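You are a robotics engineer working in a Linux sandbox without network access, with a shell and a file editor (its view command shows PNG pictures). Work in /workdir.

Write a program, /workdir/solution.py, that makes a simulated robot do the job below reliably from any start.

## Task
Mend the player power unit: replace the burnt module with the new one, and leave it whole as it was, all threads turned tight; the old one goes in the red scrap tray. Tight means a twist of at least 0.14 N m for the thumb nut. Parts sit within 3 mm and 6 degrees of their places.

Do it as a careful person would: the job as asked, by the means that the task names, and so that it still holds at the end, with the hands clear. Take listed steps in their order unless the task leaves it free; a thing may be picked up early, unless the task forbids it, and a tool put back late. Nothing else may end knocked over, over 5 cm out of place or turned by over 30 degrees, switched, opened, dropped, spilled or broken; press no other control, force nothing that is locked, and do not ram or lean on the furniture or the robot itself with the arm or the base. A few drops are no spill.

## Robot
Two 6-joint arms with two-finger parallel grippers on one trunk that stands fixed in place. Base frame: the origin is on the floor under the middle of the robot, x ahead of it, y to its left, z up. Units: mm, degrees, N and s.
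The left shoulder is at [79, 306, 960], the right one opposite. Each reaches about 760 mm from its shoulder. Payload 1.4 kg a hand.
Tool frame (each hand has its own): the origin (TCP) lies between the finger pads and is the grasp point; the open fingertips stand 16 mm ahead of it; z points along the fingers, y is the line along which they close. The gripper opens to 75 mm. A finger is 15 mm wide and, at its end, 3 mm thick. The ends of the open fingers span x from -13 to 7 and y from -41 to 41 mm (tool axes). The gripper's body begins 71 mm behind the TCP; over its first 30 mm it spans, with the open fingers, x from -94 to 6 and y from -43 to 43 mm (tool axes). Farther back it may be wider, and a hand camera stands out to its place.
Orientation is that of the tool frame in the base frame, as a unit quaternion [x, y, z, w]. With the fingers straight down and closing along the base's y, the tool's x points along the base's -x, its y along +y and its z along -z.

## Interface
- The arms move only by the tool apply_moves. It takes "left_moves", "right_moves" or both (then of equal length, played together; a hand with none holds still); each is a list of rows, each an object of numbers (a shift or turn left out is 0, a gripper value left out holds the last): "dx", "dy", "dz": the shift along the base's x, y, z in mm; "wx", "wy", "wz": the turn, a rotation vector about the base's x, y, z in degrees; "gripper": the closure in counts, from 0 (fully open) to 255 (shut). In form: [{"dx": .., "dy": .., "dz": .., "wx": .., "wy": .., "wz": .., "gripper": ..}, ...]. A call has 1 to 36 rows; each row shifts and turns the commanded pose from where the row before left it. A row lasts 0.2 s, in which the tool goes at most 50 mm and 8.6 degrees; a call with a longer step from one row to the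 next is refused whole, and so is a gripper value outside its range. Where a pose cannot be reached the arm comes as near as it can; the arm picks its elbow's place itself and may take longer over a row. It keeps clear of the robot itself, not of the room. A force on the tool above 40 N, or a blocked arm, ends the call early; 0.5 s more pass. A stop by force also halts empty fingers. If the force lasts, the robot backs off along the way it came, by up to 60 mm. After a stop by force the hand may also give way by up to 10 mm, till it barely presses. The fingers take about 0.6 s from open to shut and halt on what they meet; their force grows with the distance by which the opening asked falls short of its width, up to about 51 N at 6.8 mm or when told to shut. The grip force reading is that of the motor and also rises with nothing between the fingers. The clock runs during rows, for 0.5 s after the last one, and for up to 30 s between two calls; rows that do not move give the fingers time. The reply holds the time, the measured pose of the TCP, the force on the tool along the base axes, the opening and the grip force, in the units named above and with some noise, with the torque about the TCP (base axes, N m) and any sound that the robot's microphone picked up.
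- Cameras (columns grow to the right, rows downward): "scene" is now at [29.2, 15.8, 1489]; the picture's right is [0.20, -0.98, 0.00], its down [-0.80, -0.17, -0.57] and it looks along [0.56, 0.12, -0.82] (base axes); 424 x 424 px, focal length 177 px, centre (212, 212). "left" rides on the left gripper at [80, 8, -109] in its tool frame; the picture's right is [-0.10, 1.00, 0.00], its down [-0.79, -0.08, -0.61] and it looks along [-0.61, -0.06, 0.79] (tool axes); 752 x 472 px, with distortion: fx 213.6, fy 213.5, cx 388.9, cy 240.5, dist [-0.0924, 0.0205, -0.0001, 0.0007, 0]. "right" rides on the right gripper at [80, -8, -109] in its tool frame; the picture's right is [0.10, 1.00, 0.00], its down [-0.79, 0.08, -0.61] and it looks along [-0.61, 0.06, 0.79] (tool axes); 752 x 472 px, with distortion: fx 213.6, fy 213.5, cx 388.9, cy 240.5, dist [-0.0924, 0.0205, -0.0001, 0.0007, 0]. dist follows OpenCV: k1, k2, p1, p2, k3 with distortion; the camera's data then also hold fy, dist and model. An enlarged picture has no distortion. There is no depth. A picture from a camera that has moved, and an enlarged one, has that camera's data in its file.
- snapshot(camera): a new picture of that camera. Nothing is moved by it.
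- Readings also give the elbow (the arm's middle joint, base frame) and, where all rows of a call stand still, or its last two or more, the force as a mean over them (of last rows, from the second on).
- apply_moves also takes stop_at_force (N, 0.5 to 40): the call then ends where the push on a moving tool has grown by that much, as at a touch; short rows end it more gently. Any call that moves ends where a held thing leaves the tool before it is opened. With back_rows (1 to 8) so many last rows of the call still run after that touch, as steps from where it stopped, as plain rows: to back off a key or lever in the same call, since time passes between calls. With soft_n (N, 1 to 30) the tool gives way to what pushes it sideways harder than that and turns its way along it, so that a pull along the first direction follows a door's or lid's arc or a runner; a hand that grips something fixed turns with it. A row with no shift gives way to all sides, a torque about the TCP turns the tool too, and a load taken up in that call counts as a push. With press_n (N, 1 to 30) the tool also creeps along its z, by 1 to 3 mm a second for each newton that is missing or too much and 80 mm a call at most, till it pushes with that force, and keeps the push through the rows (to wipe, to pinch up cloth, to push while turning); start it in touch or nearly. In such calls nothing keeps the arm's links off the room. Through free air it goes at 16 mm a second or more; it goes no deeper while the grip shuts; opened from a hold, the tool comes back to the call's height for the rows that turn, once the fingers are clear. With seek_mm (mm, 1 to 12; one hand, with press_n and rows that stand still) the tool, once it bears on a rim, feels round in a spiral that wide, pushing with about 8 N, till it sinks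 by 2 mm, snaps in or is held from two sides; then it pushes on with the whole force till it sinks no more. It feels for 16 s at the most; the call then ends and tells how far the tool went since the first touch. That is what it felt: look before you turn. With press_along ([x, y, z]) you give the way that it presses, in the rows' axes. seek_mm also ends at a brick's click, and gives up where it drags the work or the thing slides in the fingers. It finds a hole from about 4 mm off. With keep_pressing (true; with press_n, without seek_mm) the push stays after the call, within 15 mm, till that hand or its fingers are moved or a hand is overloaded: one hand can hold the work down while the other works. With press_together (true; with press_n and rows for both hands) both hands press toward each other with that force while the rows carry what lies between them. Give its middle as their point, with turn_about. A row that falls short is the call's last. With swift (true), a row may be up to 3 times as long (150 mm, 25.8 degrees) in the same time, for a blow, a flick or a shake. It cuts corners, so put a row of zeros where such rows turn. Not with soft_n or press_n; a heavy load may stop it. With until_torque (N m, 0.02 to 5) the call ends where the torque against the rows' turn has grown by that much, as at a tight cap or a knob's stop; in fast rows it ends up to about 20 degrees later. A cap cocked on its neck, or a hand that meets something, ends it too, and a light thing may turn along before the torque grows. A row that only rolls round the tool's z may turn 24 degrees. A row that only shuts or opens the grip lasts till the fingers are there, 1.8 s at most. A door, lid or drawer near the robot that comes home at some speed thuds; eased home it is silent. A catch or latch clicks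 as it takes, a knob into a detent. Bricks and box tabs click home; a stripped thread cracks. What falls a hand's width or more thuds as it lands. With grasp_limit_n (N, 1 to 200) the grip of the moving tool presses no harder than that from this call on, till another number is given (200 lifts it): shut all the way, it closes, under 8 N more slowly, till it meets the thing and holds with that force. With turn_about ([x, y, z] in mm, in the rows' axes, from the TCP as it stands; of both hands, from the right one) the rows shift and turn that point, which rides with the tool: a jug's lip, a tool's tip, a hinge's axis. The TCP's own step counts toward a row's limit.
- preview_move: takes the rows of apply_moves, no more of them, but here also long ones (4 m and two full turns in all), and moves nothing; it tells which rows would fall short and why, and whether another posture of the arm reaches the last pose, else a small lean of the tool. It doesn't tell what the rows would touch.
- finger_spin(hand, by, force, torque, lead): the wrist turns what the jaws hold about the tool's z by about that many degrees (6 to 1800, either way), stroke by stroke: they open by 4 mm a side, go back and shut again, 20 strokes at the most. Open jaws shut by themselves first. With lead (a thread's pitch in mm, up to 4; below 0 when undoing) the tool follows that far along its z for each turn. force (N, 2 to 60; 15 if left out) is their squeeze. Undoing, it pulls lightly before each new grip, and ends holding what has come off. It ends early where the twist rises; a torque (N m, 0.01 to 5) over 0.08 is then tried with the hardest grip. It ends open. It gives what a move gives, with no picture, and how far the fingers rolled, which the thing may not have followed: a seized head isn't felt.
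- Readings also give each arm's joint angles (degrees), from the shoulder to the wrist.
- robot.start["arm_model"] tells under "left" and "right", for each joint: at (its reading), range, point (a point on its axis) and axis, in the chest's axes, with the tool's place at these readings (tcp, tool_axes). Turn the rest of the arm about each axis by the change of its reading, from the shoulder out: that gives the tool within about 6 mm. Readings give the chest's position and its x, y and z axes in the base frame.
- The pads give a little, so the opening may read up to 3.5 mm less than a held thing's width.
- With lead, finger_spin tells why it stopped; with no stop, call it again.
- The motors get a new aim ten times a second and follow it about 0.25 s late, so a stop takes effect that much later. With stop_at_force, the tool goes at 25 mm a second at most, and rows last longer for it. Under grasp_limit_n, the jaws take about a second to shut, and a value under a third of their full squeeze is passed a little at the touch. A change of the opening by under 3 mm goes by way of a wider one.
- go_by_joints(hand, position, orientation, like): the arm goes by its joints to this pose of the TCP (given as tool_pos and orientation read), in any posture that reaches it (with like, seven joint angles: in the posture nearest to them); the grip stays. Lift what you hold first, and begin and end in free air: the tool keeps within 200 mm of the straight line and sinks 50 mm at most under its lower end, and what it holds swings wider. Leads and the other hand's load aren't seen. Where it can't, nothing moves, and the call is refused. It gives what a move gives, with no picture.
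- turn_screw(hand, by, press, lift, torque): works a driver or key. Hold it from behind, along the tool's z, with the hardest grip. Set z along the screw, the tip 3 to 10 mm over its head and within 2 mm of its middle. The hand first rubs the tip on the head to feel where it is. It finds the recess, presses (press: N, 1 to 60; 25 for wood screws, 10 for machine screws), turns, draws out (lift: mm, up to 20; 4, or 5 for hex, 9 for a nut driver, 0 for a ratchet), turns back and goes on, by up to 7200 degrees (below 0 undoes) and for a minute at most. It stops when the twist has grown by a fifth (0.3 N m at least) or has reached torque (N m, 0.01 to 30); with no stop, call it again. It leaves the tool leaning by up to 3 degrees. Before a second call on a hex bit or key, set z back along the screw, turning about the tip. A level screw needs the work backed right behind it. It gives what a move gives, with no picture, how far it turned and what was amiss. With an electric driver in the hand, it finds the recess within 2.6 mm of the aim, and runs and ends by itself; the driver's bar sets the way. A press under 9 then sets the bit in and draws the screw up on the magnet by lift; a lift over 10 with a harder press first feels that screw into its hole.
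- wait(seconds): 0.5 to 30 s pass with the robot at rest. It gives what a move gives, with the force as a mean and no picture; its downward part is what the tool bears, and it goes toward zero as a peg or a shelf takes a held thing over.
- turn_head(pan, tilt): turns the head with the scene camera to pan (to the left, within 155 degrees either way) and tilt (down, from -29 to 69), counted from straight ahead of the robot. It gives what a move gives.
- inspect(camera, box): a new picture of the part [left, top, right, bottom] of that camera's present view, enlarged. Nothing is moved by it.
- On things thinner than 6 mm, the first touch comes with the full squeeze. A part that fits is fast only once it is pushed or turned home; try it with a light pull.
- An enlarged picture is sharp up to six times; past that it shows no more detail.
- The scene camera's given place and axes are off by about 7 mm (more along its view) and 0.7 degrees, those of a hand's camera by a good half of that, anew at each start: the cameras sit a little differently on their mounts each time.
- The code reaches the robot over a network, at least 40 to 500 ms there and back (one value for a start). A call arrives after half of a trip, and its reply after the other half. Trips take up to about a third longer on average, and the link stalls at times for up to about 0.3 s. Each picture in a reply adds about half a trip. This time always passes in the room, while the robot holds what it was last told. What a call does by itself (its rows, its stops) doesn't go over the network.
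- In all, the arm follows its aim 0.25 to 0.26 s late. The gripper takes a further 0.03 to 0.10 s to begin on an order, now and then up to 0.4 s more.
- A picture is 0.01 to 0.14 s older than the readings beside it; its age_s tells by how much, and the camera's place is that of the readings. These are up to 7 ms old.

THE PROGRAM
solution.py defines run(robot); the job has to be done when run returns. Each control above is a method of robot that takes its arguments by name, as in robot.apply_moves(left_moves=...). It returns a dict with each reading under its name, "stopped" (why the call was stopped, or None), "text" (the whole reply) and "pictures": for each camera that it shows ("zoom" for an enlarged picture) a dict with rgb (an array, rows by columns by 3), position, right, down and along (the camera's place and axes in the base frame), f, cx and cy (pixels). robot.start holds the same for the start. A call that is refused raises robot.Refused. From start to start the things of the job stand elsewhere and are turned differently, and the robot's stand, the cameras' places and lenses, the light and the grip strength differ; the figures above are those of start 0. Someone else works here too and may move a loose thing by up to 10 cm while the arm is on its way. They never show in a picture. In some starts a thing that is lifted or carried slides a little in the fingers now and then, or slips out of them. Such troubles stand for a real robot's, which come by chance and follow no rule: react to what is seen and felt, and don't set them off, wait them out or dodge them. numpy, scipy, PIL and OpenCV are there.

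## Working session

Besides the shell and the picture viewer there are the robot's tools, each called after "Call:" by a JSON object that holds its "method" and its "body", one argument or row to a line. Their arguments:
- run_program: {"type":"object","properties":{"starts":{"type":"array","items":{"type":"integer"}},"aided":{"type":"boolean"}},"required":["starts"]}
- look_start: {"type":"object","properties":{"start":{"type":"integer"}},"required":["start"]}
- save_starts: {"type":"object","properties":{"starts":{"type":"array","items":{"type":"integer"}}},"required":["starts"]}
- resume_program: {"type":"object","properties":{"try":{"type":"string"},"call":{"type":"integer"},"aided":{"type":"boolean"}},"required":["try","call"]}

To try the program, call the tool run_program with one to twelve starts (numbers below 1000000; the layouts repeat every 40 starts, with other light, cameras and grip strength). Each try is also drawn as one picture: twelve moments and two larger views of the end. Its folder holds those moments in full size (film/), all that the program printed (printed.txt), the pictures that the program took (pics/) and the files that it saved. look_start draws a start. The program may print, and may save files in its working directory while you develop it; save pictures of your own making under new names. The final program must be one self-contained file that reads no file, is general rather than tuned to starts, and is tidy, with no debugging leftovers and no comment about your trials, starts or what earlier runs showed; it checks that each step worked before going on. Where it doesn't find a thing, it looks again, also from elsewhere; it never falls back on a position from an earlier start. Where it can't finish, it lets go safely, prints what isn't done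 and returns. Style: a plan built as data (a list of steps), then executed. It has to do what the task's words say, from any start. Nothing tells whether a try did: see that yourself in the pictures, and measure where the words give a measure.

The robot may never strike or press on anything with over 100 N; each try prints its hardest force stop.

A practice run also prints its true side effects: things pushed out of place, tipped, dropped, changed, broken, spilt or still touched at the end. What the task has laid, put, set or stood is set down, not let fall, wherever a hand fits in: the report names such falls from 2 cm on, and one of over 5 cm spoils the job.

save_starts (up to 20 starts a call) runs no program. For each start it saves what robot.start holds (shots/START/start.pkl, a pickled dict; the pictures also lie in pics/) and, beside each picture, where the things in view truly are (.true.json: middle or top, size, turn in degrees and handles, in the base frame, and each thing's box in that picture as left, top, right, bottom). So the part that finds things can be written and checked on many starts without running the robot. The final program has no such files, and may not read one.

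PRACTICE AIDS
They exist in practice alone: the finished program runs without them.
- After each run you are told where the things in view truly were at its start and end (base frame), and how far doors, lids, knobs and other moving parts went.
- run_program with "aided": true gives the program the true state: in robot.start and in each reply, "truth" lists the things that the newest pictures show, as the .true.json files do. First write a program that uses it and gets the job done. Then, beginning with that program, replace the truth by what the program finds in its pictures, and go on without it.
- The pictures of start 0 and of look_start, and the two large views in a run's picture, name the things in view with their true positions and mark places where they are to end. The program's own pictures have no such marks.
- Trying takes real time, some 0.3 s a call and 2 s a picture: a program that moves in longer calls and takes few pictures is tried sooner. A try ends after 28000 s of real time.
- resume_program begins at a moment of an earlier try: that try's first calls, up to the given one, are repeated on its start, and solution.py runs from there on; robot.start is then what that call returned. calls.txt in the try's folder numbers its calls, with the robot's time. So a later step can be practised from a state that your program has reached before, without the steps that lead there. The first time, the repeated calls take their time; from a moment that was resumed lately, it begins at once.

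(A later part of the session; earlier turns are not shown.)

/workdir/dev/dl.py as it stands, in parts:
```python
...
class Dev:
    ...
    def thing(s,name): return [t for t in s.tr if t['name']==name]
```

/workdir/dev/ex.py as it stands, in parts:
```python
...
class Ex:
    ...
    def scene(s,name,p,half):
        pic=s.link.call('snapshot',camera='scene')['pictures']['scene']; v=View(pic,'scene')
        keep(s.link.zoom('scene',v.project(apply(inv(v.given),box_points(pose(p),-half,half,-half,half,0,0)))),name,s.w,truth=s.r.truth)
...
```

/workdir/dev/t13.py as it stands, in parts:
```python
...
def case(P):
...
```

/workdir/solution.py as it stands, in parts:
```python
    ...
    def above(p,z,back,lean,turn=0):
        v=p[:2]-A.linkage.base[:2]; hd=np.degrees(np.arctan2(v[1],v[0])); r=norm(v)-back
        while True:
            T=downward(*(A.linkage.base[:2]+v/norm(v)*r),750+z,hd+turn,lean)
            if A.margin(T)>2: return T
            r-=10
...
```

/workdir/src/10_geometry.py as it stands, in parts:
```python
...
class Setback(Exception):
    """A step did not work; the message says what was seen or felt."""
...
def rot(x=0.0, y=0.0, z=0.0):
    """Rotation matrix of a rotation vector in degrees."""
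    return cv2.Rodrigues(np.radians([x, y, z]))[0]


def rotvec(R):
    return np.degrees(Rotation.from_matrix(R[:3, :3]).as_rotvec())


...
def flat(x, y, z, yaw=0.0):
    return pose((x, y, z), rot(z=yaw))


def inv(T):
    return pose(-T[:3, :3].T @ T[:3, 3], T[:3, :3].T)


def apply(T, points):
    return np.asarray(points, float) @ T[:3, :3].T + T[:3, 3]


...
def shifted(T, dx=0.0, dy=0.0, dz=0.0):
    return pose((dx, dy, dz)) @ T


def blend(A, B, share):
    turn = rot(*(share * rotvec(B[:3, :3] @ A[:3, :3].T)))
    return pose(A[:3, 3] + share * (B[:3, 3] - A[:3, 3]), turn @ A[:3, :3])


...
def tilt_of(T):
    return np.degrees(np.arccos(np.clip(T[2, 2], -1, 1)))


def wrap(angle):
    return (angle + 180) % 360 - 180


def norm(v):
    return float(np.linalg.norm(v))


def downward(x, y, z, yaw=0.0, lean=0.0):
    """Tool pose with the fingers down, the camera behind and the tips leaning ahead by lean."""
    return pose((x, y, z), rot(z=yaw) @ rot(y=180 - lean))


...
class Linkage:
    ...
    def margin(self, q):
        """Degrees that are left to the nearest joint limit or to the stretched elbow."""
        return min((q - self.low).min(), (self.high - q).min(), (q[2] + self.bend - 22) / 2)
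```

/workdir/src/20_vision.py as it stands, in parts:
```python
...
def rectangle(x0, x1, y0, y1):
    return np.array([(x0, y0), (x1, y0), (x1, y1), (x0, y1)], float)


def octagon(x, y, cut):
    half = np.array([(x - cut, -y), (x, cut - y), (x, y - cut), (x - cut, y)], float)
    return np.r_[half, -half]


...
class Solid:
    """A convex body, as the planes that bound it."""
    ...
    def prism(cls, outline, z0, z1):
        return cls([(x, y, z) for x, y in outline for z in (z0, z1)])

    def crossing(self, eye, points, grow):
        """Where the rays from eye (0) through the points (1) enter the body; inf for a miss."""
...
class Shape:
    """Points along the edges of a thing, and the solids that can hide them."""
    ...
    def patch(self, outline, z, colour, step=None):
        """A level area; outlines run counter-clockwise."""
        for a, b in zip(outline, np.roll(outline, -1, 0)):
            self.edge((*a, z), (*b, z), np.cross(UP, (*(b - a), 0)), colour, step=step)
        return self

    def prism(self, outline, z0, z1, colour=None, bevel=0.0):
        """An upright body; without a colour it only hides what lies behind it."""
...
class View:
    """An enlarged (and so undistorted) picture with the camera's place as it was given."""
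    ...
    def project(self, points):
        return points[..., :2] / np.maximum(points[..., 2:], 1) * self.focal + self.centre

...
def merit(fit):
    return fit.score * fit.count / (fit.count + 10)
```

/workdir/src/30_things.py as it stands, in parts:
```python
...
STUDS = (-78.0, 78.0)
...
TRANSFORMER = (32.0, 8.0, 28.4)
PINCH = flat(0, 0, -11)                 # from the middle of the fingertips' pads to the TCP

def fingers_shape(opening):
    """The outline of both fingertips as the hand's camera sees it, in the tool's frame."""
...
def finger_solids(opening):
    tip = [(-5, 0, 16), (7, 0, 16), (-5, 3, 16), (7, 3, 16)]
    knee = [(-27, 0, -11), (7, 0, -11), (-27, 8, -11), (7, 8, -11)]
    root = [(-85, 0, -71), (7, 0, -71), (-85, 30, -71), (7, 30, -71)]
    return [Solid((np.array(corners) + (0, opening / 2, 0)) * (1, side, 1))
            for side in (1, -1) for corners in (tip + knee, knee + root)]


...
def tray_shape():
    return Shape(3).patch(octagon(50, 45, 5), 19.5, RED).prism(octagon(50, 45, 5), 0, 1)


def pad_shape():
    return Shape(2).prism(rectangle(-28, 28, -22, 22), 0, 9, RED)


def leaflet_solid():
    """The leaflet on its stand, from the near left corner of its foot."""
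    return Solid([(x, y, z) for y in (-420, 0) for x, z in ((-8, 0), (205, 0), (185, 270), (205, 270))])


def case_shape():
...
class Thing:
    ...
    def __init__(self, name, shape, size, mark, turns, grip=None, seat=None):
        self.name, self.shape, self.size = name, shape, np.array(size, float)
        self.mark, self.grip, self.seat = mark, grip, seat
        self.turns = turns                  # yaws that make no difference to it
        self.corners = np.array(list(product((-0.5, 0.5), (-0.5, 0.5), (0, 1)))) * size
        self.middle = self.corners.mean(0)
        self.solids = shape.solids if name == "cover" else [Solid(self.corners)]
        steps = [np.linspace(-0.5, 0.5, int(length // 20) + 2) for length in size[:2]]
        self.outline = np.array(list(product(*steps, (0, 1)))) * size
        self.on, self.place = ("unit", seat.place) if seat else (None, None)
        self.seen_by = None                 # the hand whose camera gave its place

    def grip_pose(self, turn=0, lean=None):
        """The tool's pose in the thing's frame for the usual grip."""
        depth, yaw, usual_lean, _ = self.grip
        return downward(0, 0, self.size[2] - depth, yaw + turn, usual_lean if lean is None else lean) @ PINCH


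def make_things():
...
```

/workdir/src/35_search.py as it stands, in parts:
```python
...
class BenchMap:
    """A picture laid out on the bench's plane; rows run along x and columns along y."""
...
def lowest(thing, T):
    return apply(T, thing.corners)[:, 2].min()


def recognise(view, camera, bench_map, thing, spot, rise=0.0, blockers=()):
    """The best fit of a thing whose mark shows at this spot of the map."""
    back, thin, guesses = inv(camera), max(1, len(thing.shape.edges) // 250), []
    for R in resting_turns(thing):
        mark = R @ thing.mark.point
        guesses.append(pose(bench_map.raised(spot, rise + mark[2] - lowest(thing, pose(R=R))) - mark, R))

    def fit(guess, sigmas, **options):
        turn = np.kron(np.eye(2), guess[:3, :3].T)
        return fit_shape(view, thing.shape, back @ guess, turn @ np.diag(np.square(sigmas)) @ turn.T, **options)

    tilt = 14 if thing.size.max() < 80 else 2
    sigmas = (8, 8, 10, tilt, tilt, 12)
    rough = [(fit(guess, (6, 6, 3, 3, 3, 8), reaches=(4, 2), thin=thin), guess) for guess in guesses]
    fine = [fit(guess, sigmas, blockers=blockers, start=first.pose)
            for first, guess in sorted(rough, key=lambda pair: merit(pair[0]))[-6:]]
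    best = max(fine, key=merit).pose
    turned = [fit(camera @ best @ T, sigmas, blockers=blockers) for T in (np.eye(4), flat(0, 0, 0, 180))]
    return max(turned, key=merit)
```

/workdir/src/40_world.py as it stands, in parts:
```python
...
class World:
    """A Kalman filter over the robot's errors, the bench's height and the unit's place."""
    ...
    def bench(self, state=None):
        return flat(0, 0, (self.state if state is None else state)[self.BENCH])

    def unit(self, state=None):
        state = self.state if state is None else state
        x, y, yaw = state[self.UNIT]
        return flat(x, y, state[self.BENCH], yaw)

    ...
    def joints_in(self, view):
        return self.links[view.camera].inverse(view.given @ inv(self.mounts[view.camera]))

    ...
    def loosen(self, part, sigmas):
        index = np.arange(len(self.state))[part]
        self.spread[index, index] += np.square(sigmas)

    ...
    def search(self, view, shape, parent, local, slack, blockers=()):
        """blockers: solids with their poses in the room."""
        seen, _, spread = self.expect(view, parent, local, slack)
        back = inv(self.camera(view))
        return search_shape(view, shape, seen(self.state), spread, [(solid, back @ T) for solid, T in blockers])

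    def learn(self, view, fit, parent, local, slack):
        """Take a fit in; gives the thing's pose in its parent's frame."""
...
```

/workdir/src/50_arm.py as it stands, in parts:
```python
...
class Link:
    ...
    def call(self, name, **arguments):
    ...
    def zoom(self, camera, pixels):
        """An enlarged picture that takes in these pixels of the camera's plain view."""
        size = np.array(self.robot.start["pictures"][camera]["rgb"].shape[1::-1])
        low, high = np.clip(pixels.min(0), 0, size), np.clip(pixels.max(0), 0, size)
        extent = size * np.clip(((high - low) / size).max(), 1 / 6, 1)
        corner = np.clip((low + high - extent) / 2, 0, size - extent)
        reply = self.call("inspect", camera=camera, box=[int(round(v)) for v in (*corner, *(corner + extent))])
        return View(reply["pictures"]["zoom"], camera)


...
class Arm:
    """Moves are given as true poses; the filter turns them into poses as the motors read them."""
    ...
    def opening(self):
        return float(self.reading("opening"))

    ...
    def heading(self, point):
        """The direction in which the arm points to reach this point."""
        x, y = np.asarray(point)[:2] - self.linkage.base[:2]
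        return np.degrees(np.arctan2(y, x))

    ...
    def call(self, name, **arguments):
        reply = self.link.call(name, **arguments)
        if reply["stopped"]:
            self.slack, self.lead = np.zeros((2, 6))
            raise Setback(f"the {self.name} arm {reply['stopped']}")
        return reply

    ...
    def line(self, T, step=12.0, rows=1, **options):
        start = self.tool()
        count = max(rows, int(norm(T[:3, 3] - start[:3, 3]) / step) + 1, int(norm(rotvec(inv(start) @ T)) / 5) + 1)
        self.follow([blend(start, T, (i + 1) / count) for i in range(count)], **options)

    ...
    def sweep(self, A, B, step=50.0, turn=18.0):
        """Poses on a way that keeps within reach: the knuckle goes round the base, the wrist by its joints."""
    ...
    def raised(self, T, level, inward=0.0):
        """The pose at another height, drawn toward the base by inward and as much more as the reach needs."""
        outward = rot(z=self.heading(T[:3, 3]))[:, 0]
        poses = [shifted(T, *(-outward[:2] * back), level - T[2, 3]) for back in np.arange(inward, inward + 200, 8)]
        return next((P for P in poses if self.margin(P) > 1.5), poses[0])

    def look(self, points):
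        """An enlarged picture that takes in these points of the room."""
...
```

```bash
cd /workdir; python3 - <<'E'
def sub(f,a,b,n=1):
    s=open(f).read(); assert a in s,(f,a); open(f,'w').write(s.replace(a,b,n))
f='src/30_things.py'
sub(f,'rectangle(-28, 28, -22, 22), 0, 9, RED)','rectangle(-28, 28, -22, 22), 0, 9, RED + LIGHT)')
sub(f,'''    return Shape(3).patch(octagon(50, 45, 5), 19.5, RED).prism(octagon(50, 45, 5), 0, 1)
''','''    shape = Shape(3).patch(octagon(50, 45, 5), 19.5, RED).prism(rectangle(-44, 44, -39, 39), 0, TRAY_FLOOR)
    for side in (1, -1):
        shape.prism(side * rectangle(43, 50, -45, 45), 0, 19.4).prism(side * rectangle(-50, 50, 38, 45), 0, 19.4)
    return shape
''')
sub(f,'PINCH = flat','TRAY_FLOOR = 4.0\nPINCH = flat')
sub(f,'if name == "cover" else','if max(size) > 80 else')
sub('src/35_search.py','''def recognise(''','''def levelled(thing, T):
    """The pose in which it lies flat on a face, or None if it leans."""
    axis = np.abs(T[2, :3]).argmax()
    turn = np.degrees(np.cross(T[:3, axis] * np.sign(T[2, axis]), UP))
    return turned(T, rot(*turn), apply(T, thing.middle)) if norm(turn) < 12 else None


def recognise(''')
sub('src/35_search.py','''    turned = [fit(camera @ best @ T, sigmas, blockers=blockers) for T in (np.eye(4), flat(0, 0, 0, 180))]
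    return max(turned, key=merit)''','''    return max((fit(camera @ best @ flat(0, 0, 0, yaw), sigmas, blockers=blockers) for yaw in (0, 180)), key=merit)''')
sub('src/10_geometry.py','''def blend(''','''def turned(T, R, pivot):
    return pose(pivot, R) @ pose(-np.asarray(pivot)) @ T


def apart(A, B):
    """Distance and angle between two poses."""
    return norm(A[:3, 3] - B[:3, 3]), norm(rotvec(inv(A) @ B))


def blend(''')
sub('src/50_arm.py','''        count = max(rows, int(norm(T[:3, 3] - start[:3, 3]) / step) + 1, int(norm(rotvec(inv(start) @ T)) / 5) + 1)
''','''        length, angle = apart(start, T)
        count = max(rows, int(length / step) + 1, int(angle / 5) + 1)
''')
E
cat > src/60_bench.py <<'E'


# ---------------------------------------------------------------- the things' places, and the looks that keep them true

SEATED = (0.7, 0.7, 0.5, 1, 1, 1.5)     # how far a thing may be from its believed place: mm and degrees
LYING = (4, 4, 1.5, 2, 2, 6)
HELD = (2, 0.5, 2, 2, 5, 2)
GOOD_FIT = 0.6
FREE_DEPTH = 240.0                      # of the strip along the bench's edge on which things may be put


def around(T, points, margin):
    """The points at a pose, each with a cube round it."""
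    return (apply(T, points)[:, None] + margin * np.array(list(product((-1, 1), repeat=3)))).reshape(-1, 3)


class Workbench:
    """A thing is on the "unit", on the "bench" or in a hand ("left", "right"); its place is in that frame."""

    def __init__(self, link):
        self.link, self.world = link, World(link.readings)
        self.arms = {name: Arm(link, self.world, name) for name in ("left", "right")}
        self.things, self.case = make_things(), case_shape()
        self.top = Solid.prism(rectangle(100, 1400, -1000, 1200), -200, 0)
        self.edge, self.leaflet, self.unit_found = 200.0, None, False

    def frame(self, thing):
        """The pose of what the thing is on, as a function of the filter's state."""
        if thing.on in self.arms:
            hand, joints = thing.on, self.arms[thing.on].joints()
            return lambda state=None: self.world.tool(hand, joints, state)
        return self.world.unit if thing.on == "unit" else self.world.bench

    def pose(self, thing):
        return self.frame(thing)() @ thing.place

    def put(self, thing, on, T=None):
        """Note what the thing is on now."""
        T = self.pose(thing) if T is None else T
        thing.on = on
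        thing.place = inv(self.frame(thing)()) @ T

    def held_by(self, arm):
        return next((thing for thing in self.things.values() if thing.on == arm.name), None)

    def solids(self, *without):
        """All that stands on the bench or is held, as solids with their poses."""
        solids = [(solid, self.pose(thing)) for thing in self.things.values() for solid in thing.solids
                  if thing.on and thing not in without and (self.unit_found or thing.on != "unit")]
        if self.unit_found and self.case not in without:
            solids += [(solid, self.world.unit()) for solid in self.case.solids]
        if self.leaflet is not None:
            solids.append((leaflet_solid(), self.world.bench() @ self.leaflet))
        return solids

    def blockers(self, *without):
        return self.solids(*without) + [(solid, arm.tool()) for arm in self.arms.values()
                                        for solid in finger_solids(arm.opening())]

    def see_fingers(self, arm):
        """Learn how the hand's camera sits on the gripper."""
        view = arm.look(around(arm.tool(), [(4, -30, 0), (4, 30, 0)], 20))

        def tool(state):
            return self.world.tool(arm.name, self.world.joints_in(view), state)
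        fit = self.world.search(view, fingers_shape(arm.opening()), tool, np.eye(4), np.zeros(6))
        if fit.score < GOOD_FIT:
            raise Setback(f"the {arm.name} fingers are not made out")
        self.world.learn(view, fit, tool, np.eye(4), np.zeros(6))

    def see_unit(self, arm):
        """Place the unit and the hand against each other, by the cover or else by the open case."""
        world, cover = self.world, self.things["cover"]
        if cover.on == "unit":
            shape, local, slack, own = cover.shape, cover.seat.place, (0.5, 0.5, 0.2, 0.2, 0.2, 0.4), (cover, self.case)
        else:
            shape, local, slack, own = self.case, np.eye(4), np.zeros(6), (self.case,)
        for doubt in ((0.5, 0.5, 0.3), (6, 6, 4), (30, 30, 12)):
            world.loosen(World.UNIT, doubt)
            view = arm.look(around(world.unit() @ local, shape.edges[::9, 0], 2 * doubt[0]))
            fit = world.search(view, shape, world.unit, local, slack, self.blockers(*own))
            if merit(fit) > GOOD_FIT:
                world.learn(view, fit, world.unit, local, slack)
                return
        self.unit_found = False
        raise Setback("the power unit does not show where it stood")

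    def see(self, arm, thing, slack=None):
        """Whether the thing shows near its believed place, which is then put right."""
        slack = slack or {"unit": SEATED, "bench": LYING}.get(thing.on, HELD)
        view, frame = arm.look(around(self.pose(thing), thing.corners, 6 + 2 * slack[0])), self.frame(thing)
        fit = self.world.search(view, thing.shape, frame, thing.place, slack, self.blockers(thing))
        if merit(fit) < GOOD_FIT:
            return False
        thing.place, thing.seen_by = self.world.learn(view, fit, frame, thing.place, slack), arm.name
        return True

    def support(self, eye, spot, thing):
        """Heights over the bench of what a thing that shows at this spot may lie on."""
        hits = [solid.crossing(apply(inv(T), eye), apply(inv(T), [spot]), 0)[0] for solid, T in self.solids(thing)]
        return {0, round((1 - min(hits + [1])) * (eye[2] - spot[2]))}

    def pick_out(self, view, thing, near=None, rises=None):
        """The pose of the thing, wherever it lies in this view, or None."""
        camera, height = self.world.camera(view), self.world.bench()[2, 3]
        bench_map, eye = BenchMap(view, camera, height), camera[:3, 3]
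        spots = [spot for spot in bench_map.spots(thing.mark) if spot[0] < self.edge + 2 * FREE_DEPTH + 60]
        spots.sort(key=lambda spot: spot[0] if near is None else norm(spot[:2] - near[:2]))
        blockers = [(solid, inv(camera) @ T) for solid, T in self.blockers(thing)]
        twins = [self.pose(other)[:3, 3] for other in self.things.values()
                 if other is not thing and other.on and (other.size == thing.size).all()]
        found = []
        for spot in spots[:8]:
            for rise in rises or self.support(eye, spot, thing):
                fit = recognise(view, camera, bench_map, thing, spot, rise, blockers)
                T = camera @ fit.pose
                if merit(fit) > GOOD_FIT and all(norm(T[:3, 3] - twin) > 12 for twin in twins):
                    found.append((merit(fit) - 0.003 * abs(lowest(thing, T) - height - rise), T, height + rise))
        if not found:
            return None
        _, T, level = max(found, key=lambda entry: entry[0])
        lying = levelled(thing, T)
        if lying is None:
            return T
        ray = apply(lying, thing.middle) - eye
        return shifted(lying, *(ray * (level - lowest(thing, lying)) / ray[2]))

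    def scene_views(self, boxes):
        """Enlarged pictures of the head camera; each box is x, y and half its size on the bench."""
        plain = View(self.link.call("snapshot", camera="scene")["pictures"]["scene"], "scene")
        return [self.link.zoom("scene", plain.project(apply(inv(plain.given), around(self.world.bench(), [(x, y, 0)], half))))
                for x, y, half in boxes]
E
cat > src/70_planner.py <<'E'


# ---------------------------------------------------------------- choosing ways, grips and places

class Obstacles:
    """Convex solids with their poses, and balls (x, y, z, radius)."""

    def __init__(self, solids, balls=((0, 0, -1e3, 0),)):
        most = max(len(solid.planes) for solid, _ in solids)
        self.planes = np.stack([np.resize(solid.planes @ inv(T), (most, 4)) for solid, T in solids])
        self.balls = np.array(balls, float)

    def clearance(self, body):
        to_solids = (self.planes[..., :3] @ body[:, :3].T + self.planes[..., 3:]).max(1).min(0)
        to_balls = (distance.cdist(self.balls[:, :3], body[:, :3]) - self.balls[:, 3:]).min(0)
        return (np.minimum(to_solids, to_balls) - body[:, 3]).min()


def outline_at(thing, T):
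    return np.c_[apply(T, thing.outline), np.zeros(len(thing.outline))]


def lying_at(thing, x, y, z, R):
    """The pose with this turn whose middle is over x, y and whose lowest corner is at z."""
    middle = R @ thing.middle
    return pose((x - middle[0], y - middle[1], z - lowest(thing, pose(R=R))), R)


def lean_of(T):
    """How far the fingers lean ahead, about the line along which they close."""
    return np.degrees(np.arctan2(T[2, 0], -T[2, 2])) * -1


def hand_yaw(T):
    return np.degrees(np.arctan2(-T[0, 1], T[1, 1]))


def holding_pose(arm, unit):
    """Closed fingertips on the transformer, the hand low and on its side, out of the other's way."""
    point = apply(unit, TRANSFORMER)
    return downward(*point, arm.heading(point), 62) @ flat(0, 0, -16, -90)


def both_ways(*values):
    return [0] + [value * side for value in values for side in (1, -1)]


Grasp = namedtuple("Grasp", "arm grip width held")      # grip: tool in the thing's frame; held: thing in the tool's


class Planner:
    ROOM = 22.0                         # kept round the hand on its way
    SPARE = 14.0                        # by which the fingers open wider than a thing
    HOVER = 32.0

    def __init__(self, bench):
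        self.bench, self.world = bench, bench.world

    def obstacles(self, arm, *without):
        other = next(other for other in self.bench.arms.values() if other is not arm)
        solids = self.bench.solids(self.bench.held_by(arm), *without) + [(self.bench.top, self.world.bench())]
        return Obstacles(solids, other.body(other.tool(), other.opening()))

    def route(self, arm, goal, opening):
        """Poses on the lowest way to the goal that leaves room, or else on the one that leaves most."""
        start, held, obstacles = arm.tool(), self.bench.held_by(arm), self.obstacles(arm)

        def room(T):
            body = arm.body(T, opening)
            return obstacles.clearance(np.r_[body, outline_at(held, T @ held.place)] if held else body)
        ends, options = [(T[:3, 3], room(T)) for T in (start, goal)], []
        for rise, inward in product((0, 20, 45, 80, 130), (0, 60)):
            level = max(start[2, 3], goal[2, 3]) + rise
            corners = [start, arm.raised(start, level, inward), arm.raised(goal, level, inward), goal]
            legs = [(A, B) for A, B in zip(corners, corners[1:]) if max(apart(A, B)) > 0.5]
            poses = [T for leg in legs for T in arm.sweep(*leg, step=14, turn=9)] + [goal]
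            if min(arm.margin(T) for T in poses) < min(0, arm.margin(start)) - 2:
                continue
            rooms = [room(T) for T in poses]
            wanted = [min(self.ROOM, *(gap + 0.2 * norm(T[:3, 3] - at) - 3 for at, gap in ends)) for T in poses]
            options.append((min(np.subtract(rooms, wanted)), min(rooms), legs))
            if options[-1][0] >= 0:
                break
        _, least, legs = max(options, key=lambda option: option[0], default=(0, -np.inf, []))
        if least < min(0, ends[0][1]) - 3:
            raise Setback(f"no clear way for the {arm.name} arm")
        return [T for A, B in legs for T in arm.sweep(A, B) + [B]][:-1] or [goal]

    def fits(self, arm, T, opening, obstacles, room=1.5):
        """Whether the hand can stand at this pose and come to it from above."""
        return arm.margin(T) > 3 and all(obstacles.clearance(arm.body(shifted(T, dz=dz), opening)) > room
                                         for dz in (0, 12, self.HOVER))

    def usual_grasp(self, arm, thing, T, obstacles, room=1.5):
        """The grip with which the thing is fitted, if the hand can take it so at this pose."""
        if tilt_of(T) > 10:
            return None
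        grips = [thing.grip_pose(turn) for turn in thing.turns]
        for grip in sorted(grips, key=lambda grip: abs(wrap(hand_yaw(T @ grip) - arm.heading(T[:3, 3])))):
            if self.fits(arm, T @ grip, thing.grip.width + self.SPARE, obstacles, room):
                return Grasp(arm, grip, thing.grip.width, inv(grip))
        return None

    def grasps(self, thing, rest):
        """Grips from which the thing can be set down as rest says, the plainest first."""
        T, options = self.bench.pose(thing), []
        point = np.r_[apply(T, thing.middle)[:2], 0]
        point[2] = apply(T, thing.middle)[2] + np.abs(T[2, :3]).dot(thing.size / 2) * 0.5
        point[2] = max(point[2], apply(T, thing.corners)[:, 2].max() - thing.grip.depth - 6 * (levelled(thing, T) is None))
        for axis, side in product((1, 0), (1, -1)):
            across = side * T[:3, axis]
            if abs(across[2]) > 0.6 or abs(rest[2, axis]) > 0.5 or thing.size[axis] > 66:
                continue
            ahead = np.cross(across, UP) / norm(np.cross(across, UP))
            square = pose(point, np.c_[-ahead, across, np.cross(-ahead, across)])
            for lean in range(-30, 46, 5):
                true = square @ pose(R=rot(y=-lean)) @ PINCH
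                then = lean_of(pose(R=rest) @ inv(T) @ true)
                strain = max(then - 40, -25 - then, 0)
                for skew, tilt, lift in product(both_ways(10, 20), both_ways(8, 16), (0, 2.5)) if strain <= 25 else ():
                    cost = abs(lean - 12) + 3 * strain + 1.2 * abs(skew) + 1.6 * abs(tilt) + 6 * lift + 4 * (axis == 0)
                    options.append((cost, true, rot(z=skew) @ rot(*(tilt * ahead)), lift, thing.size[axis]))
        obstacles = {arm: self.obstacles(arm, thing) for arm in self.bench.arms.values()}
        for _, true, R, lift, width in sorted(options, key=lambda option: option[0]):
            tool = shifted(turned(true, R, point), dz=lift)
            for arm in obstacles:
                if self.fits(arm, tool, min(width + self.SPARE + 4, 75), obstacles[arm]):
                    yield Grasp(arm, inv(T) @ tool, width, inv(shifted(true, dz=lift)) @ T)

    def free_cells(self, near):
        """Points of the strip along the bench's edge, the nearest first."""
        right = -150 if self.bench.leaflet is None else self.bench.leaflet[1, 3] + 60
        cells = np.mgrid[self.bench.edge + 30:self.bench.edge + FREE_DEPTH:18, right:640:18].reshape(2, -1).T
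        return cells[np.argsort(np.linalg.norm(cells - near, axis=1))]

    def spots(self, arm, thing, held, width, rest, cells, level=0.0, room=16.0, tips=(0,)):
        """Ways to set the held thing down: its pose at rest and the tool's; tips are slants that it rights itself from."""
        obstacles, others = self.obstacles(arm, thing), Obstacles(self.bench.solids(thing))
        z, edge = self.world.bench()[2, 3] + level, self.bench.edge
        plain = pose(R=rest) @ inv(held)
        for tip, (x, y) in product(tips, cells):
            if others.clearance(np.array([(x, y, z + 8, thing.size[:2].min() / 2)])) < min(room, 7):
                continue
            for turn in both_ways(20, 40, 60, 80, 100):
                R = rot(z=arm.heading((x, y)) + turn - hand_yaw(plain))
                tool = lying_at(thing, x, y, z, R @ rot(*(-tip * plain[:3, 1])) @ rest) @ inv(held)
                if arm.margin(tool) < 4:
                    continue
                T = lying_at(thing, x, y, z, R @ rest)
                outline = outline_at(thing, shifted(T, dz=level and room))
                inside = level or edge + 18 < outline[:, 0].min() and outline[:, 0].max() < edge + FREE_DEPTH + 10
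                if inside and others.clearance(outline) >= room - 0.1 and self.fits(arm, tool, width + self.SPARE, obstacles):
                    yield T, tool

    def parking(self, arm, thing, held, width, taker, near, tips=(0,)):
        """The tool's pose that stands the thing where the taker's usual grip can get it, or None."""
        obstacles = self.obstacles(taker, thing)
        obstacles.balls = obstacles.balls[:1] * 0
        cells = [cell for cell in self.free_cells(near) if norm(cell - taker.linkage.base[:2]) < 540]
        return next((tool for T, tool in self.spots(arm, thing, held, width, np.eye(3), cells, tips=tips)
                     if all(self.usual_grasp(taker, thing, T @ flat(dx, 0, 0, yaw), obstacles, 2.5)
                            for dx, yaw in ((0, 0), (5, 8), (-5, -8)))), None)

    def slide(self, goal):
        """Poses through which the closed unit can be slid to the goal without touching anything, or None."""
        start, cover, arm = self.world.unit(), self.bench.things["cover"], self.bench.arms["left"]
        parts = [thing for thing in self.bench.things.values() if thing.on == "unit"]
        others, obstacles = Obstacles(self.bench.solids(self.bench.case, *parts)), self.obstacles(arm, self.bench.case, *parts)

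        def room(T):
            return others.clearance(outline_at(cover, T))
        wanted = min(14, room(start) - 2, room(goal) - 2)
        for via in (blend(start, goal, 0.5), pose(goal[:3, 3], start[:3, :3]), pose(start[:3, 3], goal[:3, :3]),
                    shifted(start, dy=50), shifted(goal, dy=50), shifted(blend(start, goal, 0.5), dy=90)):
            way = [blend(A, B, share) for A, B in ((start, via), (via, goal)) for share in np.linspace(0, 1, 9)]
            if all(room(T) > wanted and apply(T, cover.corners)[:, 0].min() > self.bench.edge - 25
                   and self.fits(arm, T @ cover.seat.place @ self.knob_grip(start, goal), 44, obstacles) for T in way):
                return [via, goal]
        return None

    def knob_grip(self, *units):
        """The grip on the cover's knob with the least lean that reaches the unit at all these poses."""
        cover, arm = self.bench.things["cover"], self.bench.arms["left"]
        grips = [cover.grip_pose(lean=lean) for lean in (15, 20, 25, 30, 35)]
        return next((grip for grip in grips if all(arm.margin(T @ cover.seat.place @ grip) > 6 for T in units)), grips[-1])

    def working_place(self):
        """A way for the unit to a place where the left hand stands upright over both nuts and the right can hold it."""
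        unit, (left, right), things = self.world.unit(), self.bench.arms.values(), self.bench.things
        parts = [thing for thing in things.values() if thing.on == "unit"]
        others = Obstacles(self.bench.solids(self.bench.case, *parts))
        x = np.clip(min(unit[0, 3], 440), self.bench.edge + 65, None)
        options = sorted(product(both_ways(15, 30), both_ways(15, 30, 45, 60, 80, 100), both_ways(10, 20)),
                         key=lambda change: norm(change * np.array([1.5, 1, 2])))
        for room, (dx, dy, turn) in product((30, 14, 4), options):
            T = flat(x + dx, 225 + dy, unit[2, 3], turn - 95)
            nuts = [apply(T, (stud, 0, 70)) for stud in STUDS]
            if (self.bench.edge + 55 < T[0, 3] < self.bench.edge + FREE_DEPTH - 50
                    and all(left.margin(downward(*nut, left.heading(nut) + yaw)) > 3 for nut in nuts for yaw in (-100, 0, 100))
                    and right.margin(holding_pose(right, T)) > 3 and others.clearance(outline_at(things["cover"], T)) > room
                    and others.clearance(right.body(holding_pose(right, T), 0)) > 6):
                way = self.slide(T)
                if way:
                    return way
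        raise Setback("there is no room to work on the power unit")
E
sed -i 's/    return np.degrees(np.arctan2(T\[2, 0\], -T\[2, 2\])) \* -1/    return np.degrees(np.arctan2(-T[2, 0], -T[2, 2]))/' src/70_planner.py
cd dev; python3 - <<'E'
from core import *
T=downward(0,0,0,30,20); print(lean_of(T),hand_yaw(T), lean_of(downward(0,0,0,30,0)@pose(R=rot(y=-25))))
E
```

```text
20.00000000000001 29.999999999999996 25.000000000000007
```

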